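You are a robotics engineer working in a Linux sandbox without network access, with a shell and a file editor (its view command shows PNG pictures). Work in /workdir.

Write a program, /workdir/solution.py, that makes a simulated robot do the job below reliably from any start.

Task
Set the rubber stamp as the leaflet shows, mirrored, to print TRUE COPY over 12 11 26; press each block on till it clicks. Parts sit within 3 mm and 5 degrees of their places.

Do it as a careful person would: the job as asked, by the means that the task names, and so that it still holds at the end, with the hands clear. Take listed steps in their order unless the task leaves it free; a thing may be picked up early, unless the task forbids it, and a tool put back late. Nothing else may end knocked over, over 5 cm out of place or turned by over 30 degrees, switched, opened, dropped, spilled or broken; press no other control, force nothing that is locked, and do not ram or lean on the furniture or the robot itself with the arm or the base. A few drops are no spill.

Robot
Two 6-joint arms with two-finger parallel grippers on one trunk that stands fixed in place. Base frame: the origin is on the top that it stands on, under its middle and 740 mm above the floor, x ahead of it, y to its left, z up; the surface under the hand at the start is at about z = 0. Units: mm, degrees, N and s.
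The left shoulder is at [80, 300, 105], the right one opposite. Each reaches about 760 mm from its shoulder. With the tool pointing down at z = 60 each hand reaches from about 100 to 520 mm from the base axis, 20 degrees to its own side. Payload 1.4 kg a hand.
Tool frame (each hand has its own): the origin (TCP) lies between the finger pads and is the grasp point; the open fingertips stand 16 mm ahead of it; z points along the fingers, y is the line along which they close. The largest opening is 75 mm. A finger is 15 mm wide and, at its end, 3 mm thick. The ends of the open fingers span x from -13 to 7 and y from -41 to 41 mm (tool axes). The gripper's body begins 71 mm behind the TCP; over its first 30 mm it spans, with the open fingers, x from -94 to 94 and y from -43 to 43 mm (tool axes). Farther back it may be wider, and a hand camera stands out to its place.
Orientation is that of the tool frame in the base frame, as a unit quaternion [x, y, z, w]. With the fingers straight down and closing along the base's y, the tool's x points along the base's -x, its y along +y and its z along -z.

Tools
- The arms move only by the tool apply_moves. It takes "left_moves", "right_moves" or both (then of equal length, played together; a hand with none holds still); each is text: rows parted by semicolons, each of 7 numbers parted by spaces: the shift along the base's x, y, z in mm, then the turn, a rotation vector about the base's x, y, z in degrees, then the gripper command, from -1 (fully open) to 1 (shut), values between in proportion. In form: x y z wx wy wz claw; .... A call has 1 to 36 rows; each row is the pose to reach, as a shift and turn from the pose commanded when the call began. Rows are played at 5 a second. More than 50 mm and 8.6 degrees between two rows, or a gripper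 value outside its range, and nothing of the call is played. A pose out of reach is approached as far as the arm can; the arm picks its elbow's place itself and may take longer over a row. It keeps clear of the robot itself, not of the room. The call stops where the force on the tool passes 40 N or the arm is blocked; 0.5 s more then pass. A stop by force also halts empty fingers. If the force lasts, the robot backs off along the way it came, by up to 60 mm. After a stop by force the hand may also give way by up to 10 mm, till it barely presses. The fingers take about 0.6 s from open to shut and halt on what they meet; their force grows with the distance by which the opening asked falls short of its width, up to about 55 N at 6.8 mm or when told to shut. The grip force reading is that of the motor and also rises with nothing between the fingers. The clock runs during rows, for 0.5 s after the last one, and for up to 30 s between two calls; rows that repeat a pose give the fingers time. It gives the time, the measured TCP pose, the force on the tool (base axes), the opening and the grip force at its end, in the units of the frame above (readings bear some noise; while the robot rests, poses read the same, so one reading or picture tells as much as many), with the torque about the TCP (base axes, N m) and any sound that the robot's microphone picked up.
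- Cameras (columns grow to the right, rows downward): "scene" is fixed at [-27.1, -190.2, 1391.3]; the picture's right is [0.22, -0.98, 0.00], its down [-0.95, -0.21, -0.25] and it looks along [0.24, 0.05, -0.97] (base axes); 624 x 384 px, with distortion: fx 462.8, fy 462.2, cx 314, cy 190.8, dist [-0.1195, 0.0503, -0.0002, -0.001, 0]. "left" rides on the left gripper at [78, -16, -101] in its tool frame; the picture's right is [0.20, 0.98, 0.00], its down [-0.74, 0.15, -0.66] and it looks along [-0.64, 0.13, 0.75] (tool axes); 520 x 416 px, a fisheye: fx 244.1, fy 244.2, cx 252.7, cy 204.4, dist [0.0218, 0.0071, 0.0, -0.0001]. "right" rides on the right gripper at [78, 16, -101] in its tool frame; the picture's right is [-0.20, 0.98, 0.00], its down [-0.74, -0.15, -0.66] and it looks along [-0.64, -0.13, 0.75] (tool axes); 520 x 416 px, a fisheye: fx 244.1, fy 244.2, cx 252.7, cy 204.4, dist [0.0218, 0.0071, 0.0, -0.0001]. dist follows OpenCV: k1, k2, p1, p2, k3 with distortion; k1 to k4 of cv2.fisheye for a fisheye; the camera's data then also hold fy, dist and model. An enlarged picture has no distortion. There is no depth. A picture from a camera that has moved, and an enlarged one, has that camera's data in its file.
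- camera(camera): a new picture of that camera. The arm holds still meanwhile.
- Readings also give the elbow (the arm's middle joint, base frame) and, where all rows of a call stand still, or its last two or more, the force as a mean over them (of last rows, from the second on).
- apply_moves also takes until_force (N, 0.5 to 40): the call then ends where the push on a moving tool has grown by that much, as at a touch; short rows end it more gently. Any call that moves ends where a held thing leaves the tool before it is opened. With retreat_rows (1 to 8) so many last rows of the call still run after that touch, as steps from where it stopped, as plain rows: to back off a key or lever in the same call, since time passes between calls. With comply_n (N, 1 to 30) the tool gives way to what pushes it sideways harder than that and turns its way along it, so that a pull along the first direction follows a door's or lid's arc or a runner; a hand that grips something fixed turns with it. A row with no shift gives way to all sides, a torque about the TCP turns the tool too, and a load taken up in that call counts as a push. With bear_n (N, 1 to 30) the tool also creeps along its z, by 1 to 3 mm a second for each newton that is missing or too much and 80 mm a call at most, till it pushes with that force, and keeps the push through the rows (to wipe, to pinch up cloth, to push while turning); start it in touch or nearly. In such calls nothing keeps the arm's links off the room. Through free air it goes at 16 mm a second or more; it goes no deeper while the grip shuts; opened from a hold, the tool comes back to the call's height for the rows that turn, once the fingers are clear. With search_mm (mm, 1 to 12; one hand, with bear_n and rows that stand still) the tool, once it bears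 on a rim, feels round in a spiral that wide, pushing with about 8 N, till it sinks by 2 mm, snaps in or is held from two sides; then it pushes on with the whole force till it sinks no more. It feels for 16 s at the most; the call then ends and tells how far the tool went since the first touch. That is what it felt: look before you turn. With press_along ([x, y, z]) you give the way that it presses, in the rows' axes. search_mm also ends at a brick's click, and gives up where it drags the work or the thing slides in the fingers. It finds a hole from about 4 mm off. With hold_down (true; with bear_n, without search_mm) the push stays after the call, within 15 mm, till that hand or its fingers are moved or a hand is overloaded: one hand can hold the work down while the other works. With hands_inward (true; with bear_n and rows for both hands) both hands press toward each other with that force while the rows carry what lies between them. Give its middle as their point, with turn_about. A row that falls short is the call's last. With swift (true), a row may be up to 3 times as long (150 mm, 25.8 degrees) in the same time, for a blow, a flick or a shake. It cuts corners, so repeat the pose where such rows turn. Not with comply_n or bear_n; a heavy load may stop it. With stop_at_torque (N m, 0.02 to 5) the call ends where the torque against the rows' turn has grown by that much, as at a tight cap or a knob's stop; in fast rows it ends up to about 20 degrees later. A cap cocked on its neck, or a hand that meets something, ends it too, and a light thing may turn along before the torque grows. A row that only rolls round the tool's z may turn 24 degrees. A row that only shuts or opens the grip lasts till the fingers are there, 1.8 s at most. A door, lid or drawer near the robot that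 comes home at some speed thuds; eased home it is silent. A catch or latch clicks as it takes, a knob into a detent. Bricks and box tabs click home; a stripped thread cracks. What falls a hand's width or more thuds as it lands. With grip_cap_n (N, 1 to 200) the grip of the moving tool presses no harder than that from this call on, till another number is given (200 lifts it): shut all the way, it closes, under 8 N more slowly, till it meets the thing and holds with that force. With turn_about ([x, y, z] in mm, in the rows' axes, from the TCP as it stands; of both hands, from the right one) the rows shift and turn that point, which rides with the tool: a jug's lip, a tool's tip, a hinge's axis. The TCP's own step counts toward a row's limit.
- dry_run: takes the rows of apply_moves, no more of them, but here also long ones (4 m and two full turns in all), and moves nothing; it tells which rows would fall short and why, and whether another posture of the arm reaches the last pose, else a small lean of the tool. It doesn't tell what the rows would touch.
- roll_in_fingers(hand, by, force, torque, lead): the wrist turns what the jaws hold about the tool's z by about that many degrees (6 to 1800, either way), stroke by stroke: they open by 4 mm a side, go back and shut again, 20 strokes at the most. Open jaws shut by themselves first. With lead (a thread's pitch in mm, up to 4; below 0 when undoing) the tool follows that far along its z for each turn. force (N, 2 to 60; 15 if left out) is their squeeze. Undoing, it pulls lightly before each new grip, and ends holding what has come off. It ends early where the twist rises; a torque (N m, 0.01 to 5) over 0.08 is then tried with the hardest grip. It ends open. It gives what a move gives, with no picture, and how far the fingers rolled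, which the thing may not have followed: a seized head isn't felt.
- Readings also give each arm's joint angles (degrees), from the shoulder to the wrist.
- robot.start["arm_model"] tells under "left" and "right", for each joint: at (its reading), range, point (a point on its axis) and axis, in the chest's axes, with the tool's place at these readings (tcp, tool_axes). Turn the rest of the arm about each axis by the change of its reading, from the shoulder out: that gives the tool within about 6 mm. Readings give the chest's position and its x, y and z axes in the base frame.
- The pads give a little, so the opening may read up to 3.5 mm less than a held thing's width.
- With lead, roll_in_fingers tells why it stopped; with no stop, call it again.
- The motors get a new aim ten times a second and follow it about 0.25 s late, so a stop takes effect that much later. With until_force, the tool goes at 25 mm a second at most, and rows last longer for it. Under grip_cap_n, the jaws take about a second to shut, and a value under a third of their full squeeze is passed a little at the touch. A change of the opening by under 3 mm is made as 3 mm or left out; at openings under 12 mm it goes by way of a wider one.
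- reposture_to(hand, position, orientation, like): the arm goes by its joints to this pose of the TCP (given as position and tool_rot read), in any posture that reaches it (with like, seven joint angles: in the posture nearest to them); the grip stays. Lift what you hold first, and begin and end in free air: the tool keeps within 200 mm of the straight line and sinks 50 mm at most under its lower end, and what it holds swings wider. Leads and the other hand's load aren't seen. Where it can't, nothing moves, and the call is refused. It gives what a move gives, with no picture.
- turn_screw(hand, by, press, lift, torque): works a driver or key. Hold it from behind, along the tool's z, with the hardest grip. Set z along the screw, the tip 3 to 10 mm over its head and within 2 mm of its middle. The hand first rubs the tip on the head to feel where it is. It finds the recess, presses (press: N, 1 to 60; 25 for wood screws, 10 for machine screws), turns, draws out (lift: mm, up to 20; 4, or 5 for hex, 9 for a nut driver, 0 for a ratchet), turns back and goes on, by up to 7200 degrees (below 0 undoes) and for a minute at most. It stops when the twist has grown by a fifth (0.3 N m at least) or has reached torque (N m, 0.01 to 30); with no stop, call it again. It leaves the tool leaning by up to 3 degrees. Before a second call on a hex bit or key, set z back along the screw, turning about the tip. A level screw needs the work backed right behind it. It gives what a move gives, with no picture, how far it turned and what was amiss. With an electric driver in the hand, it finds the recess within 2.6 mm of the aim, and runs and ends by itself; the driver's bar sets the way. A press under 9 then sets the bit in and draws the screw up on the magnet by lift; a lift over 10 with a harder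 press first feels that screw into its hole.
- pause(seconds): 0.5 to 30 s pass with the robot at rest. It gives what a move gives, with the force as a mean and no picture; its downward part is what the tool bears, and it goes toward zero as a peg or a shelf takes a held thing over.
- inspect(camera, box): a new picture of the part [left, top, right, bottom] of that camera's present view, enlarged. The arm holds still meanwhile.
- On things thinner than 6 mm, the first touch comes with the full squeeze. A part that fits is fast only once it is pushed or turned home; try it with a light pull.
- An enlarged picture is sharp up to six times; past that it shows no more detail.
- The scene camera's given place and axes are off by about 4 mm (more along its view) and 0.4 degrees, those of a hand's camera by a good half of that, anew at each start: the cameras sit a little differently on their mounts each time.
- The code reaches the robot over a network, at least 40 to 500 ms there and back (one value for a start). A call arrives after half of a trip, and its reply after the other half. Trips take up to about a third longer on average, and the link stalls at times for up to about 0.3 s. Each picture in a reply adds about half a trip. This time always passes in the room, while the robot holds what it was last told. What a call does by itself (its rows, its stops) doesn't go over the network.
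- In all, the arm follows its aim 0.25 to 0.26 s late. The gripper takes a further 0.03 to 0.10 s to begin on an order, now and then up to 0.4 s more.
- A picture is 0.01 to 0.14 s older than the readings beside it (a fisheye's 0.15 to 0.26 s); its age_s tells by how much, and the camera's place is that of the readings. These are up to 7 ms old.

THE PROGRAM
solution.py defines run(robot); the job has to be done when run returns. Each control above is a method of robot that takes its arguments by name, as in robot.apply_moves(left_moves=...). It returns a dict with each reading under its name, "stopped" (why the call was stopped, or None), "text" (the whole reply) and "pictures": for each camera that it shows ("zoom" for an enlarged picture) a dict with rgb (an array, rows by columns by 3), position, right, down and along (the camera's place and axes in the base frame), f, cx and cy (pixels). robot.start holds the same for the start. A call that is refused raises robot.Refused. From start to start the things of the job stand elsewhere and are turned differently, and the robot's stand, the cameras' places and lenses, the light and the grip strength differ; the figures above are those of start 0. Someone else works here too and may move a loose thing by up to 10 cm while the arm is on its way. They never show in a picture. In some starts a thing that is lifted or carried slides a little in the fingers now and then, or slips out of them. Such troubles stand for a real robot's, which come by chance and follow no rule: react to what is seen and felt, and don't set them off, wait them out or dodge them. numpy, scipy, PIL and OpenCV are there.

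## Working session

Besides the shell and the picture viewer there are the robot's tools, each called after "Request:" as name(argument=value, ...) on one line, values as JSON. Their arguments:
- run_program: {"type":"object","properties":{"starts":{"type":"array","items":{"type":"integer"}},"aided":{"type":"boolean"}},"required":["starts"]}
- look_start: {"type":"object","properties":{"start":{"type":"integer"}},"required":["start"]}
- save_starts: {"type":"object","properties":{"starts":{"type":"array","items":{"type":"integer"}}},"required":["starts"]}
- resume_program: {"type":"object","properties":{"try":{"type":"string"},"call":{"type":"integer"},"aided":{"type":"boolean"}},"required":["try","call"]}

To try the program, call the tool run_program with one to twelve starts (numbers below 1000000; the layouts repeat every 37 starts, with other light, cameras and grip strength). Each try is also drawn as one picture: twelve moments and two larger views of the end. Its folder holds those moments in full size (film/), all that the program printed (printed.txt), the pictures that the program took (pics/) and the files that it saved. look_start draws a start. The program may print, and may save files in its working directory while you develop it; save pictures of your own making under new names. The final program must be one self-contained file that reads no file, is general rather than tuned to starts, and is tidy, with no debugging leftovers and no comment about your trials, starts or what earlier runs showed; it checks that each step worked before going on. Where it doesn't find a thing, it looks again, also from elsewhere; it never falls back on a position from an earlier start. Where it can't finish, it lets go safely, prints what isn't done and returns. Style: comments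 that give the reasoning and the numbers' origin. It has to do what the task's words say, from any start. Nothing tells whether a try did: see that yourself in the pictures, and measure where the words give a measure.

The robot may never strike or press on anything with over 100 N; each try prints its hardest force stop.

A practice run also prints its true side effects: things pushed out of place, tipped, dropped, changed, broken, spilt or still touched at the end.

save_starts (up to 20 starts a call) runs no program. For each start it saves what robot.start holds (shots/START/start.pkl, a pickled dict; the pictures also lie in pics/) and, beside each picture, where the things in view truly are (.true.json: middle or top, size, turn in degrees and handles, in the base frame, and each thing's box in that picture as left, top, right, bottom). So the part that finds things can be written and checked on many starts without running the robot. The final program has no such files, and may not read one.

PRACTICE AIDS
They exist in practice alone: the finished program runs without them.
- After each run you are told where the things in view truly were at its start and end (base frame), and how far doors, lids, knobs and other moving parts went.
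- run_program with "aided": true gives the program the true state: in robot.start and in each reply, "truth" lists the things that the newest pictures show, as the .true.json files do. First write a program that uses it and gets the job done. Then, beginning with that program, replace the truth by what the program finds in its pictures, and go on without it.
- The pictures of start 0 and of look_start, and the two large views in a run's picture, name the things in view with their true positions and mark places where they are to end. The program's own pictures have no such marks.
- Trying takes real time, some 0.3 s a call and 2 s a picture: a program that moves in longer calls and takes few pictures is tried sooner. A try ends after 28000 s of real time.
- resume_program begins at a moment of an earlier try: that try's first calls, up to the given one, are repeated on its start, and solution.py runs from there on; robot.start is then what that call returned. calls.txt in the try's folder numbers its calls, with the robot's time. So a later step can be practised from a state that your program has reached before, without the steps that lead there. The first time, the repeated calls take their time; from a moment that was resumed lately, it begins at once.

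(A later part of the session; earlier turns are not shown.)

```bash
cd /workdir/dev; cat p3_find.py p4_room.py
```

```text
# ------------------------------------------------------------------------------------------------
# Finding things in pictures
# ------------------------------------------------------------------------------------------------

def best_level_pose(score, middle, spans, steps):
    """Grid search over x, y and yaw, narrowed twice; gives the pose and its score."""
    middle, spans, steps = (np.array(a, float) for a in (middle, spans, steps))
    for _ in range(3):
        trials = middle + grid(*[np.arange(-span, span + 1e-6, step) for span, step in zip(spans, steps)])
        scores = np.concatenate([score(flat(*part.T)) for part in np.array_split(trials, len(trials) // 5000 + 1)])
        middle, spans, steps = trials[scores.argmax()], steps, steps / 3
    return flat(*middle), scores.max()


def ramp(x, low, high):
    return np.clip((x - low) / (high - low), 0, 1)


def find_mount(views):
    """The mount's rough pose (either way round): a dark plate in a frame of orange wood."""
    plate = grid(np.linspace(-70, 70, 8), [-30, -8, 8, 30], [PLATE_Z])
    wood = np.concatenate([grid([-93, 93], [-42, -14, 14, 42], [8]), grid([-60, 0, 60], [-45, 45], [8]),
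                           grid([-82, 82], [-25, 25], [30, 75]), grid([-62, 62], [-40, 40], [30, 65])])
    maps = []
    for view in views:
        orange = ramp(-view.greenness, 0.15, 0.3) * ramp(view.warmth, 0.3, 0.5)
        dark = ramp(-view.light / view.table_light, -1.0, -0.7) * (1 - orange) * ~view.table
        maps.append(np.dstack([dark, orange, np.ones_like(dark)]) * ~view.covered[..., None])

    def score(poses):
        result = 1.0
        for channel, points in enumerate((plate, wood)):
            total = sum(v.sample(m, v.pixels(place(poses, points))).mean(1) for v, m in zip(views, maps))
            result = result * total[:, channel] / (total[:, 2] + 0.3)
        return result
    foot, best = best_level_pose(score, (380, 0, -90), (300, 360, 90), (12, 12, 12))
    return shifted(foot, PLATE_Z * UP), best


def find_leaflet(views, middle, spans):
    """The leaflet's pose: where the pictures best correlate with its paper, drawings and foot."""
    spots = grid(np.r_[-203, -170, -130, -90, -40, 0, 40, 90, 130, 170, 203],
                 np.r_[8, 20, 55, 75, 115, 148, 178, 200, 232, 268], [0])
    shade = np.ones(len(spots))
    for left, right, bottom, top, lightness in DRAWINGS:
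        shade[(spots[:, 0] > left) & (spots[:, 0] < right) & (spots[:, 1] > bottom) & (spots[:, 1] < top)] = lightness
    table = np.concatenate([grid(np.linspace(-200, 200, 11), [-104], [0]), grid([-220, 220], [-100, -90], [0])])
    points = np.concatenate([place(SHEET, spots), table])
    shade = np.r_[shade, np.full(len(table), 0.4)]
    maps = [np.dstack([np.log(cv2.GaussianBlur(v.light, (0, 0), 1.2)), ~v.covered]).astype(np.float32) for v in views]

    def score(poses):
        total, count = 0.0, 0.3 * len(points)
        for view, image in zip(views, maps):
            values = view.sample(image, view.pixels(place(poses, points)))
            seen = values[..., 1] > 0.99
            n = seen.sum(1)
            a, b = ((x - (x * seen).sum(1, keepdims=True) / np.maximum(n, 1)[:, None]) * seen
                    for x in (values[..., 0], np.log(shade)))
            total = total + n * (a * b).sum(1) / np.sqrt(((a * a).sum(1) + 0.02 * n + 1) * ((b * b).sum(1) + 1))
            count = count + n
        return total / count
    return best_level_pose(score, middle, spans, (12, 12, 4))


def search_studs(view, mount, span, turn):
    """Shifts and turns the empty mount till its studs fall on bright spots of the dark plate."""
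    spots = STUDS[:, None] + [[0, 0, 2 * STUD[2]], [8, 0, 2], [-8, 0, 2], [0, 9.5, 0], [0, -9.5, 0]]
    light = np.log(cv2.GaussianBlur(view.light, (0, 0), 1.2 * view.scale(mount[:3, 3])))
    image = np.dstack([light, ~view.covered]).astype(np.float32)

    def score(poses):
        values = view.sample(image, view.pixels(place(mount @ poses, spots.reshape(-1, 3)))).reshape(-1, 14, 5, 2)
        contrast = values[..., 0, 0] - values[..., 1:, 0].max(-1)
        return (np.clip(contrast, -0.2, 0.6) * (values[..., 1].min(-1) > 0.99)).mean(1)
    found = [best_level_pose(score, (0, 0, half), (span, span, turn), (2, 2, 2)) for half in (0, 180)]
    return mount @ max(found, key=lambda f: f[1])[0]


def block_boxes(T):
    """A block's body and its glyph, as boxes."""
    return [(T, BLOCK), (T @ pose(p=(0, 0, BLOCK[2])), np.array([5.8, 7.4, RELIEF]))]


def seat(index):
    """The pose, in the mount's frame, of a block that is home on its stud."""
    return pose(p=STUDS[index] + [0, 0, BLOCK[2]])


def fit_mount(view, mount, filled, sigma, boxes=(), reaches=(2.4, 1.6, 1.0, 0.6, 0.4)):
    """The mount's exact pose, from its free studs and from the blocks that sit on it."""
    eye = place(inv(mount), view.eye)
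    boxes = [(inv(mount) @ T, half + 0.7) for T, half in boxes]
    edges = []
    for index, stud in enumerate(STUDS):
        if index in filled:
            edges.append(box_edges(BLOCK, eye, seat(index)[:3, 3], top_only=True))
            boxes += block_boxes(seat(index))
        else:
            edges.append(box_edges(STUD, eye, stud + [0, 0, STUD[2]], top_only=True))
    edges = np.concatenate(edges)
    return fit_edges(view, mount, edges[~hidden(eye, edges[:, 0], boxes)], sigma, reaches)


def fit_block(view, T, sigma, reaches=(1.6, 1.0, 0.6, 0.4), boxes=()):
    """A block's exact pose near T. The glyph and the given boxes may hide some of its edges."""
    edges = box_edges(BLOCK, place(inv(T), view.eye))
    shown = ~hidden(view.eye, place(T, edges[:, 0]), block_boxes(T)[1:] + list(boxes))
    return fit_edges(view, T, edges[shown], sigma, reaches)


def block_mask(view):
    """Pixels that may belong to a block: cream or red, so neither table, wood nor anything dark."""
    cream = (view.greenness > -0.22) & (view.warmth > -0.12) & (view.light > 0.6 * view.table_light)
    return ((cream & ~view.table) | view.red) & ~view.covered


def find_blobs(view, mask, level=0.0):
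    """Patches of a block's size that hold a bright face: their places and their pixels."""
    count, labels, stats, middles = cv2.connectedComponentsWithStats(mask.astype(np.uint8), connectivity=4)
    blobs = []
    for k in range(1, count):
        point = view.on_level(middles[k], level + 8)
        ray = point - view.eye
        # A block shows 270 to 480 mm2, by the side it is seen from; the picture's rim stretches it.
        area = stats[k, cv2.CC_STAT_AREA] / view.scale(point) ** 2 * (unit(ray) @ view.camera[:3, 2])
        if 130 < area < 1000 and stats[k, 2:4].max() < 60 * view.scale(point) and ray[2] < -0.25 * norm(ray):
            pixels = labels == k
            if np.percentile(view.light[pixels], 85) > 1.3 * view.table_light:
                blobs.append((point, pixels))
    return blobs


def face_doubt(view, T, red):
    """How badly the red pixels and the dark socket contradict which way the block faces."""
    scale = view.scale(T[:3, 3])
    facing = unit(place(inv(T), view.eye))[2]
    glyph = view.outline(place(T, CORNERS * [5.8, 7.4, RELIEF / 2] + [0, 0, BLOCK[2] + RELIEF / 2]), 0.5 * scale)
    if facing < 0:
        glyph &= ~view.outline(place(T, CORNERS * (BLOCK - 0.6)))
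    doubt = min((red & ~glyph).sum() / scale ** 2 / 10, 1.0)
    if facing > 0.15:
        doubt += 1 - min((red & glyph).sum() / max(0.15 * (glyph & ~view.covered).sum(), 1), 1.0)
    elif facing < -0.15:
        hole, rim = (np.median(view.sample(view.light, view.pixels(place(T, points)))) + 1 for points in (
            grid([-2, 0, 2], [-3, 0, 3], [-BLOCK[2]]), grid([-6, 6], [-7, 0, 7], [-BLOCK[2]])))
        doubt += 0.5 - 0.5 * ramp(math.log(rim / hole), 0.03, 0.2)
    return doubt


def resting_block(view, pixels, level=0.0):
    """The pose of the block that a patch shows, on whichever face it rests; None if it is none."""
    rows, columns = np.nonzero(pixels)
    spots = np.stack([columns, rows], 1)
    middle = view.on_level(spots.mean(0), level + 8)
    cream = spots[~view.red[rows, columns]]
    if len(cream) < 30:
        return None
    # First the yaw of a like cube, from the outline's reach in 24 directions.
    ways = np.array(arc(0, 0, 1, 1, 0, 166) + arc(0, 0, 1, 1, 180, 346))
    cubes = flat(middle[0], middle[1], np.arange(0.0, 90, 3), level + 8.3)
    miss = (cream @ ways.T).max(0) - (view.pixels(place(cubes, CORNERS * 8.3)) @ ways.T).max(1)
    slide = miss @ np.linalg.pinv(ways).T
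    cost = np.abs(miss - slide @ ways.T).mean(1)
    peaks = [k for k in np.argsort(cost) if cost[k] <= min(cost[k - 1], cost[(k + 1) % len(cost)])][:2]
    red = view.red & (cv2.dilate(pixels.astype(np.uint8), np.ones((5, 5))) > 0)
    best, best_score = None, -9.0
    for k, quarter, (axis, rest) in itertools.product(peaks, (0, 90), (
            (0, spin(1, -90)), (1, spin(0, 90)), (2, np.eye(3)))):
        centre = view.on_level(view.pixels(cubes[k, :3, 3]) + slide[k], level + BLOCK[axis])
        T = pose(cubes[k, :3, :3] @ spin(2, quarter) @ rest, centre)
        sigma = np.r_[np.where(np.arange(3) == axis, 3.0, 5.0), np.where(np.arange(3) == axis, 8.0, 1.5)]
        fit = fit_block(view, fit_block(view, T, sigma, (2.5, 1.6, 1.0)).T, sigma, (0.8, 0.5, 0.4))
        for flip in (np.eye(3), spin(1 if axis == 1 else 0, 180)):
            turned = fit.T @ pose(flip)
            score = fit.support - 2 * fit.error - 0.4 * face_doubt(view, turned, red) \
                - 0.02 * max(abs(turned[2, 3] - level - BLOCK[axis]) - 3, 0)
            if score > best_score:
                best, best_score = Fit(turned, fit.covariance, fit.support, fit.error), score
    return best if best_score > 0.3 else None


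def read_glyph(view, T):
    """The glyph on a block that faces the camera, and its pose the right way round; or None."""
    eye = place(inv(T), view.eye)
    if unit(eye)[2] < 0.45:
        return None
    fine, half = 5, 11                  # cells to the mm, and half the side of the patch compared
    across = np.arange(-half * fine, half * fine) / fine
    spots = grid(across, across, [BLOCK[2] + RELIEF])[:, [1, 0, 2]]
    seen = view.sample(ramp(-view.greenness, 0.3, 0.7), view.pixels(place(T, spots))).reshape(len(across), -1)
    seen = cv2.GaussianBlur(seen, (0, 0), 1.5)
    scores = {}
    for (name, strokes), sense in itertools.product(GLYPHS.items(), (1, -1)):
        drawn = np.zeros(seen.shape, np.uint8)
        for depth in np.linspace(0, RELIEF, 5):     # the raised glyph shows its flanks too
            lines = [((np.array(s) * [-sense, sense] + eye[:2] / eye[2] * depth + half) * fine * 16).astype(np.int32)
                     for s in strokes]
            cv2.polylines(drawn, lines, False, 1, int(STROKE * fine), shift=4)
        drawn = cv2.GaussianBlur(drawn.astype(np.float32), (0, 0), 1.5)[fine:-fine, fine:-fine]
        scores[name, sense] = cv2.matchTemplate(seen, drawn, cv2.TM_CCOEFF_NORMED).max()
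    ranked = sorted(scores, key=scores.get, reverse=True)
    (name, sense), rival = ranked[0], next(key for key in ranked[1:] if ranked[0][0] + key[0] != 'OO')
    note('glyph', name, sense, round(scores[name, sense], 3), rival, round(scores[rival], 3)) #dev
    if scores[name, sense] < 0.8 or scores[name, sense] - scores[rival] < 0.02:
        return None
    return name, T if sense == 1 or name == 'O' else T @ pose(spin(2, 180))


def find_fingertip(view, tip, root):
    """The pixel of a dark finger's far end, looked for near the point tip; root lies on the finger."""
    scale, at = view.scale(tip), view.pixels(tip)
    way = unit(at - view.pixels(root))
    across = np.arange(-9, 9, 0.1) * scale
    patch = at + grid(across, across).reshape(len(across), -1, 2) @ np.array([way, way[::-1] * [1, -1]])
    if not view.inside(patch).all():
        return None
    colour = np.dstack([np.log(view.sample(view.light, patch)), 2 * view.sample(view.greenness, patch)])
    first = colour[:15].reshape(-1, 2)
    finger = np.median(first[np.argsort(first.sum(1))[:len(first) // 8]], 0)
    unlike = np.maximum(colour - finger, 0).sum(2)
    behind = np.median(unlike[-30:])
    _, labels = cv2.connectedComponents((unlike < 0.5 * min(behind, 1.2)).astype(np.uint8))
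    row = labels[5][labels[5] > 0]
    if behind < 0.4 or not len(row):
        return None
    rows, columns = np.nonzero(labels == np.bincount(row).argmax())
    end = rows > rows.max() - 15        # the last 1.5 mm
    if rows.max() > len(across) - 10 or not 100 < end.sum() < 700:
        return None
    return patch[rows[end], columns[end]].mean(0)


# ------------------------------------------------------------------------------------------------
# The robot's shape, as balls (x, y, z, radius), and what it may bump into
# ------------------------------------------------------------------------------------------------

TIP = np.array([-1.0, 0.0, 16.0])       # the middle of the fingers' ends, in the tool's frame
# A finger is a wedge-shaped plate; x, z and half its thickness there, measured in pictures.
FINGER = np.array([(3.5, 14.5, 1.5), (-1, 14.5, 1.5), (-5.5, 14.5, 1.5), (4.5, 8, 2.5), (-3, 8, 2.5),
                   (-10.5, 7, 2.5), (3.5, 0, 3.5), (-6, 0, 3.5), (-15.5, -1.5, 3.5), (0.5, -15, 6.5),
                   (-12, -15, 6.5), (-25, -18, 6.5), (-3, -31, 10), (-21, -32, 10), (-39, -36, 10),
                   (-5, -50, 12), (-32, -52, 12), (-58, -52, 12), (-82, -59, 12)])
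# The fingers' rail, the gripper's motor, and the camera on its stalk (right hand).
PALM = np.array([(x, y, -70, 11) for x in (-84, -44, -2) for y in (-33, 0, 33)]
                + [(-44, 0, -100, 32), (-44, 0, -130, 32), (15, 5, -110, 22), (52, 10, -112, 18), (88, 16, -106, 20)])
# Along the chain from shoulder (0) to the wrist's motor (4): place and radius.
LIMBS = np.array([(0, 48), (0.25, 38), (0.5, 38), (0.75, 38), (1, 48), (1.25, 45), (1.5, 36), (1.75, 34),
                  (2, 38), (2.5, 36), (3, 35), (4, 35)])
# The scene camera's mast, with its foot and its head.
MAST = np.array([(2, 0, z, 52) for z in (8, 40)] + [(8 - 170 * t, 0, 60 + 487 * t, 28) for t in np.linspace(0, 1, 16)]
                + [(-115, y, 665, 70) for y in (-45, 0, 45)])
# The column under each arm, and the thin plate that it stands on (pose, half sizes).
COLUMNS = np.array([(60, y, z, 37) for y in (-300, 300) for z in (8, 35, 62)])
FEET = [(flat(60, y, 0), np.array([36.0, 100.0, 3.0])) for y in (-300, 300)]
WALL = 190.0        # it stands at least this far behind the leaflet's middle


def finger_balls(width):
    x, z, r = FINGER.T
    return np.concatenate([np.stack([x, sense * (width / 2 + r), z, r], 1) for sense in (1, -1)])


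def hand_balls(side, width):
    return np.concatenate([finger_balls(width), PALM * [1, SIDES[side], 1, 1]])


def arm_balls(side, q, width):
    """Centres and radii for true joint angles: first the limbs, then the hand."""
    T, joints = chain(side, q)
    shares = np.maximum(1 - np.abs(LIMBS[:, :1] - np.arange(5)), 0)
    hand = hand_balls(side, width)
    return np.concatenate([shares @ joints, place(T, hand[:, :3])], -2), np.r_[LIMBS[:, 1], hand[:, 3]]


def box_distance(points, T, half):
    d = np.abs((points - T[:3, 3]) @ T[:3, :3]) - half
    return norm(np.maximum(d, 0)) + np.minimum(d.max(-1), 0)


def ball_distance(points, centres, radii):
    square = (points ** 2).sum(-1)[..., None] - 2 * points @ centres.T + (centres ** 2).sum(-1)
    return (np.sqrt(np.maximum(square, 0)) - radii).min(-1)


class Block:
    """What is known of a loose block. Till it has been seen from near, only its place counts."""

    def __init__(self, point):
        self.T = flat(point[0], point[1], 0, point[2])
        self.known = False      # its turn has been measured
        self.glyph = None
        self.failures = 0

    @property
    def at(self):
        return self.T[:3, 3]

    @property
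    def upright(self):
        return self.known and self.T[2, 2] > 0.95


class Room:
    """Where things are, and how far a shape stays from them."""

    def __init__(self):
        self.mount = self.leaflet = None
        self.blocks = []
        self.filled = set()     # the places that have their block

    def stand_boxes(self):
        """The board, and the cradle with the mount in it."""
        if self.mount is None:
            return []
        foot = shifted(self.mount, -PLATE_Z * UP)
        return [(foot, BOARD), (foot, np.r_[CRADLE, PLATE_Z])]

    def type_boxes(self):
        """The free studs and the blocks that are set."""
        return [(self.mount @ seat(k), BLOCK + RELIEF * UP) if k in self.filled
                else (self.mount @ pose(p=STUDS[k]), STUD * [1, 1, 2]) for k in range(len(PLACES))]

    def leaflet_distance(self, points):
        x, y, z = np.moveaxis(place(inv(self.leaflet), points), -1, 0)
        front = (z - 1.963 * (y + 96)) * 0.454      # the sheet rises at 63 degrees
        return np.minimum(np.maximum.reduce([np.abs(x) - 210, front, z - 265, -96 - y]), WALL - y)

    def distance(self, points, without=None, reach=40.0):
        """From each point to the nearest thing, less a margin for the doubt about that thing's place.

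        Small things farther off than reach are left out, to save time.
        """
        shape, points = points.shape[:-1], points.reshape(-1, 3)
        fixed = np.concatenate([MAST, COLUMNS])
        d = np.minimum(points[:, 2] - 1, ball_distance(points, fixed[:, :3], fixed[:, 3]) - 5)
        if self.leaflet is not None:
            d = np.minimum(d, self.leaflet_distance(points) - 15)
        boxes = [(*box, 3) for box in self.stand_boxes()] + [(*box, 0) for box in FEET]
        boxes += [(b.T, BLOCK + 1, 2) if b.known else (b.T, np.array([14, 14, 10.0]), 4)
                  for b in self.blocks if b is not without]
        if self.mount is not None:
            boxes += [(*box, 1) for box in self.type_boxes()]
        for T, half, margin in boxes:
            near = np.nonzero(((points - T[:3, 3]) ** 2).sum(1) < (norm(half) + margin + reach) ** 2)[0]
            d[near] = np.minimum(d[near], box_distance(points[near], T, half) - margin)
        return d.reshape(shape)


def draw_balls(view, centres, radii, grow):
    """Mask of a row of balls, each joined to the next."""
    rims = centres[:, None] + (radii[:, None, None] + grow) * unit(grid(*[[-1, 0, 1]] * 3))
    return np.any([view.outline(rims[k:k + 2].reshape(-1, 3)) for k in range(max(len(rims) - 1, 1))], 0)


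def draw_hand(view, side, T, width, grow):
    """Mask of a hand. Its own camera sees only the fingers and their rail."""
    balls = hand_balls(side, width)
    rims = place(T, balls[:, :3])[:, None] + (balls[:, 3, None, None] + grow) * unit(grid(*[[-1, 0, 1]] * 3))
    n = len(FINGER)
    # A finger's outline is hollow, so it is drawn in stretches between its rows of three balls.
    parts = [rims[first + k:first + k + 7 - (k < 12)] for first in (0, n) for k in range(0, 13, 3)]
    parts.append(rims[2 * n:] if norm(view.eye - T[:3, 3]) > 160 else rims[2 * n:2 * n + 9])
    return np.any([view.outline(part.reshape(-1, 3)) for part in parts], 0)
```

```bash
cd /workdir/dev; cat p5_arm.py
```

```text
# ------------------------------------------------------------------------------------------------
# Calibration
# ------------------------------------------------------------------------------------------------

class Trouble(Exception):
    """A step did not work out; the message says which."""


class Calibration:
    """A Kalman filter for what separates the readings from the truth.

    For each arm: six joint offsets, the sag of joints 2 to 5 for 300 mm of lever, and the shift and
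    turn of the camera on its mount. Last come the mount's x, y and yaw, which tie the arms together.
    """
    ARM = [1, 1.5, 1.5, 3, 3, 3] + [1.2] * 4 + [2.2, 2.2, 3.5, 0.3, 0.3, 0.3]
    FIRST = {'right': 0, 'left': len(ARM)}

    def __init__(self):
        self.x = np.zeros(2 * len(self.ARM) + 3)
        self.P = np.diag(np.square(self.ARM + self.ARM + [40, 40, 10.0]))

    def guess_mount(self, T):
        self.x[-3:] = T[0, 3], T[1, 3], yaw_of(T)
        self.P[-3:] = self.P[:, -3:] = 0
        self.P[-3:, -3:] = np.diag(np.square([40, 40, 10.0]))

    def mount(self):
        return flat(*self.x[-3:], PLATE_Z)

    def camera_error(self, side):
        return nudge(self.x[self.FIRST[side]:][10:16])

    def joint_error(self, side, q):
        """True less read joint angles. The levers are the level reach of what each joint bears."""
        x = self.x[self.FIRST[side]:]
        q2, q3, q4, q5 = np.moveaxis(np.radians(q[..., 1:5]), -1, 0)
        forearm = FOREARM * np.cos(q2 + q3 - math.radians(ELBOW_ZERO))
        hand = (WRIST_DROP + 70 * np.sin(q5)) * np.sin(q2 + q3 + q4)
        levers = [UPPER_ARM * np.sin(q2) + (2 * forearm + hand) / 3, forearm + hand / 2, hand, 70 * np.cos(q5)]
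        return x[:6] + np.r_[0, x[6:10], 0] * np.stack([0 * hand, *levers, 0 * hand], -1) / 300

    def learn(self, side, miss, covariance):
        """Changes the estimate so that miss() comes near zero. An unlikely measurement is left out."""
        first = self.FIRST[side]
        self.P[first:first + 6, first:first + 6] += np.eye(6) * 0.03 ** 2   # lets it follow the posture
        before = self.x.copy()
        for _ in range(3):
            r = miss()
            J = np.zeros((len(r), len(self.x)))
            for k in [*range(first, first + len(self.ARM)), -3, -2, -1]:
                self.x[k] += 0.01
                J[:, k] = (miss() - r) / 0.01
                self.x[k] -= 0.01
            weight = np.linalg.inv(J @ self.P @ J.T + covariance)
            surprise = r + J @ (before - self.x)
            self.x = before - self.P @ J.T @ weight @ surprise
        note('   learn', side, surprise, round(surprise @ weight @ surprise, 1)) #dev
        if surprise @ weight @ surprise > 25 + 2 * len(r):
            self.x = before
            return False
        self.P = self.P - self.P @ J.T @ weight @ J @ self.P
        self.P = (self.P + self.P.T) / 2
        return True


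# ------------------------------------------------------------------------------------------------
# One arm with its camera. All poses and joint angles here are true ones unless they are named read.
# ------------------------------------------------------------------------------------------------

WIDE_OPEN = 75.0
OPEN = 35.0         # leaves 8 mm on each side of a block, and keeps the fingers off the other row
REST = np.array([0, -30, 95, 80, 90, 0.0])      # drawn back over its own foot, the hand 270 mm up
GRIP_FORCE = 35.0


def hand(tip, heading, lean):
    """Tool poses with the fingers' ends at tip and the camera on the side of heading.

    A positive lean lowers the camera, a negative one the far end of the fingers' rail.
    """
    R = spin(2, heading) @ spin(1, lean) @ np.diag([1.0, -1.0, -1.0])
    return pose(R, tip - R @ TIP)


class Arm:
    def __init__(self, robot, side, calibration, room):
        self.robot, self.side, self.calibration, self.room = robot, side, calibration, room
        self.other = None
        self.opening = OPEN             # as ordered
        self.load = None                # the block in the fingers
        self.held = None                # its pose in the camera's frame
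        self.lens = robot.start['pictures'][side]
        self.take(robot.start)
        self.given_eye = inv(self.read) @ camera_pose(self.lens)

    def take(self, reply):
        side = self.side
        self.read = pose(Rotation.from_quat(reply[side + '_tool_rot']).as_matrix(), reply[side + '_position'])
        # The angles come rounded to 0.1 degrees; the pose gives them more finely.
        rounded, fine = np.delete(reply[side + '_joint angles'], 2), inverse(side, self.read)
        self.read_q = fine if np.abs(fine - rounded).max() < 0.5 else rounded
        self.width = reply[side + '_width']
        self.force = np.array(reply[side + '_wrist_force'])

    @property
    def q(self):
        return self.read_q + self.calibration.joint_error(self.side, self.read_q)

    @property
    def T(self):
        return forward(self.side, self.q)

    @property
    def eye(self):
        return self.given_eye @ self.calibration.camera_error(self.side)

    @property
    def grip(self):
        """The tool's pose in the frame of the held block."""
        return inv(self.eye @ self.held)

    @property
    def root(self):
        return ARM_ROOT * [1, SIDES[self.side], 1]

    def as_read(self, q):
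        return q - self.calibration.joint_error(self.side, q - self.calibration.joint_error(self.side, q))

    def joint_room(self, q):
        return np.minimum(joint_room(q), joint_room(self.as_read(q)))

    def clearance(self, q, without=None, loaded=False):
        """The least distance of arm, hand and load from everything else, for rows of joint angles.

        The other arm counts as at rest, for that is where it goes before this one moves.
        """
        centres, radii = arm_balls(self.side, q, OPEN)
        if loaded:
            centres = np.concatenate([centres, place(forward(self.side, q), TIP + 2 * UP)[:, None]], 1)
            radii = np.r_[radii, 12.0]
        # The first two balls sit on the arm's own foot; from the tenth on they can fold against it.
        d = np.minimum(self.room.distance(centres[:, 2:], without, 75),
                       ball_distance(centres[:, 2:], *arm_balls(self.other.side, REST, OPEN)) - 12)
        own = (norm(centres[:, 9:, None] - centres[:, None, :4]) - radii[:4]).min(-1)
        return np.minimum((d - radii[2:]).min(1), (own - radii[9:]).min(1))

    # Moving

    def play(self, poses, **options):
        """One call through these poses as read. The command keeps the lead that it has over the reading."""
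        claw = 1 - 2 * self.opening / WIDE_OPEN
        rows = [[*(T[:3, 3] - self.read[:3, 3]), *rotvec(T[:3, :3] @ self.read[:3, :3].T), claw] for T in poses]
        text = '; '.join(' '.join(f'{value:.3f}' for value in row) for row in rows)
        reply = self.robot.apply_moves(**{self.side + '_moves': text}, **options)
        self.take(reply)
        note('   play', self.side, len(rows), options, 'off', twist(poses[-1] @ inv(shifted(self.read, 0)))[3:], poses[-1][:3, 3] - self.read[:3, 3], 'F', self.force, 'w', self.width, reply['stopped'] or '') #dev
        return reply

    def follow(self, path, steps):
        """Plays a finely spaced path of joint angles, with rows so many mm apart at each of its points."""
        poses = forward(self.side, self.as_read(path))
        shifts = norm(np.diff(poses[:, :3, 3], axis=0))
        turns = norm(rotvec(poses[1:, :3, :3] @ np.swapaxes(poses[:-1, :3, :3], 1, 2)))
        effort = np.maximum.reduce([shifts / steps[1:], turns / 6.5, np.abs(np.diff(path, axis=0)).max(1) / 7])
        done = np.r_[0, np.cumsum(effort + 1e-9)]
        marks = np.linspace(0, done[-1], int(done[-1]) + 2)[1:]
        rows = forward(self.side, self.as_read(np.stack([np.interp(marks, done, joint) for joint in path.T], 1)))
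        for part in np.array_split(rows, len(rows) // 34 + 1):
            # The last row is given twice, so that the arm is at rest before any picture is exposed.
            stopped = self.play([*part, part[-1]])['stopped']
            if stopped:
                raise Trouble(f'the {self.side} arm stopped: {stopped}')
            if apart(self.read, part[-1])[0] > 25:
                raise Trouble(f'the {self.side} arm fell short of its aim')

    def slide(self, *goals, step=12.0):
        """Straight lines through the given poses."""
        poses, start = [self.T], self.T
        for goal in goals:
            turn = rotvec(goal[:3, :3] @ start[:3, :3].T)
            shares = np.linspace(0, 1, int(norm(goal[:3, 3] - start[:3, 3]) / 4 + norm(turn)) + 2)[1:, None]
            poses += list(pose(rot(shares * turn) @ start[:3, :3], start[:3, 3] + shares * (goal - start)[:3, 3]))
            start = goal
        path = inverse(self.side, np.array(poses))
        if self.joint_room(path[-1]) < 0 or np.isnan(path).any():
            raise Trouble(f'a pose is out of the {self.side} arm\'s reach')
        self.follow(path, np.full(len(path), step))

    def settle(self, goal, within, tries=3):
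        """Friction leaves the joints short of their command; this orders what is missing again."""
        for _ in range(tries):
            distance, angle = apart(self.T @ pose(p=TIP), goal @ pose(p=TIP))
            if distance < within and angle < 1.5:
                break
            self.slide(goal)

    def escapes(self, q):
        """Ways out from among the things, as lists of joint angles: up, up and outward, or drawn back."""
        T = forward(self.side, q)
        outward = unit((T[:3, 3] - self.root) * [1, 1, 0])

        def moved(up, out=0):
            angles = inverse(self.side, shifted(T, up * UP + out * outward))
            # Where the wrist cannot keep the hand's lean, the shoulder swings the whole arm up.
            return angles if self.joint_room(angles) > 4 else q + [0, (out - up) / 6, -out / 4, 0, 0, 0]
        ways = [[moved(up)] for up in (0, 30, 70, 120, 180)]
        ways += [[moved(20), moved(up, out)] for up, out in ((50, 60), (110, 130), (100, -70))]
        return ways + [[moved(up), np.r_[q[0], shoulder, REST[2:5], q[5]]] for up, shoulder in ((40, -30), (120, -10))]

    def route(self, start, goal, loaded):
        """A clear way between joint angles, as short as may be, and how long its rows may be; or None."""
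        ways = [np.array([start, *a, *b[::-1], goal]) for a in self.escapes(start) for b in self.escapes(goal)]
        best, widest = None, -99
        for corners in sorted(ways, key=lambda way: norm(np.diff(way, axis=0) * [5, 5, 4, 2, 2, 1]).sum()):
            if self.joint_room(corners).min() < min(3, self.joint_room(corners[[0, -1]]).min() - 0.1):
                continue
            path = np.concatenate([np.linspace(a, b, int(np.abs(b - a).max() / 2) + 2)
                                   for a, b in zip(corners, corners[1:])])
            room = self.clearance(path, loaded=loaded)
            gone = np.r_[0, np.cumsum(norm(np.diff(forward(self.side, path)[:, :3, 3], axis=0)))]
            # 12 mm cover the lag of a moving arm; near its ends the way may be as tight as they are.
            need = np.minimum(12, np.minimum(room[0] + 0.1 * gone, room[-1] + 0.1 * (gone[-1] - gone)) - 2)
            spare = (room - need).min()
            if spare > widest and room.min() > min(room[0], room[-1], 4) - 2:
                steps = np.clip(np.minimum(10 + room, 12 + 0.6 * np.minimum(gone, gone[-1] - gone)), 12, 38)
                best, widest = (path, steps), spare
            if widest >= 0:
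                break
        return best

    def travel(self, goal):
        if np.abs(self.other.q - REST).max() > 12 and np.abs(goal - REST).max() > 12:
            self.other.travel(REST)
        way = self.route(self.q, goal, self.load is not None)
        if way is None:
            raise Trouble(f'there is no clear way for the {self.side} arm')
        self.follow(*way)

    def fingers(self, opening):
        self.opening = opening
        self.play([self.read] * 3, grip_cap_n=GRIP_FORCE)

    # Seeing

    def picture(self, box):
        reply = self.robot.inspect(camera=self.side, box=[int(round(edge)) for edge in box])
        picture = reply['pictures']['zoom']
        view = View(picture, np.eye(4))
        view.in_eye = inv(self.read @ self.given_eye) @ camera_pose(picture)
        view.camera = self.T @ self.eye @ view.in_eye
        self.cover(view, 1 + 2 * math.sqrt(np.diag(self.calibration.P)[Calibration.FIRST[self.side] + 10]))
        return view

    def cover(self, view, grow):
        """Marks the robot in a view of this arm's camera."""
        centres, radii = arm_balls(self.other.side, self.other.q, OPEN)
        view.covered = (draw_hand(view, self.side, self.T, self.width, grow)
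                        | draw_balls(view, centres[:len(LIMBS)], radii[:len(LIMBS)], 10)
                        | draw_hand(view, self.other.side, self.other.T, self.other.width, 15))

    def zoom(self, points):
        """An enlarged picture that takes in these points."""
        pixels = lens_pixels(self.lens, place(inv(self.T @ self.eye), points))
        size = np.array(self.lens['rgb'].shape[1::-1])
        half = np.clip(np.ptp(pixels, axis=0).max() / 2 + 4, 44, 160)       # 44: enlarged six times
        middle = np.clip((pixels.min(0) + pixels.max(0)) / 2, half, size - half)
        return self.picture([*(middle - half), *(middle + half)])

    def learn(self, view, fit, miss, rows):
        """Lets a fit correct the calibration and the view; gives the fit's corrected pose."""
        seen = view.in_eye @ inv(view.camera) @ fit.T
        # The model of the joints leaves about 0.8 mm and 0.3 degrees unexplained.
        covariance = fit.covariance + np.diag(np.square([0.8, 0.8, 0.8, 0.3, 0.3, 0.3]))
        agreed = self.calibration.learn(self.side, lambda: miss(self.T @ self.eye @ seen), covariance[np.ix_(rows, rows)])
        view.camera = self.T @ self.eye @ view.in_eye
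        self.room.mount = self.calibration.mount()
        return self.T @ self.eye @ seen, agreed

    def learn_mount(self, view, fit):
        return self.learn(view, fit, lambda T: twist(inv(self.calibration.mount()) @ T), range(6))

    def learn_table(self, view, fit):
        """A block that lies on the table tells the camera's height and lean."""
        up = np.abs(fit.T[2, :3]).argmax()
        i, j = (up + 1) % 3, (up + 2) % 3
        sense = np.sign(fit.T[2, up])

        def miss(T):
            return sense * np.array([T[2, 3] - BLOCK[up], math.degrees(T[2, j]), -math.degrees(T[2, i])])
        return self.learn(view, fit, miss, [up, 3 + i, 3 + j])[0]

    def learn_fingertips(self):
        """The open fingers' ends tell where the camera sits on the hand. Gives how many were found."""
        tips = np.array([(3.9, sense * (self.width / 2 + 1.2), 16.4) for sense in (1, -1)])
        view = self.zoom(place(self.T, (tips[:, None] + 12 * CORNERS).reshape(-1, 3)))
        found = 0
        for tip in tips:
            pixel = find_fingertip(view, place(self.T, tip), place(self.T, tip * [1, 1.04, 0]))
            if pixel is not None:
                def miss():
                    view.camera = self.eye @ view.in_eye
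                    return (view.pixels(tip) - pixel) / view.scale(tip)
                found += self.calibration.learn(self.side, miss, np.eye(2) * 0.4 ** 2)
                view.camera = self.T @ self.eye @ view.in_eye
        return found
```

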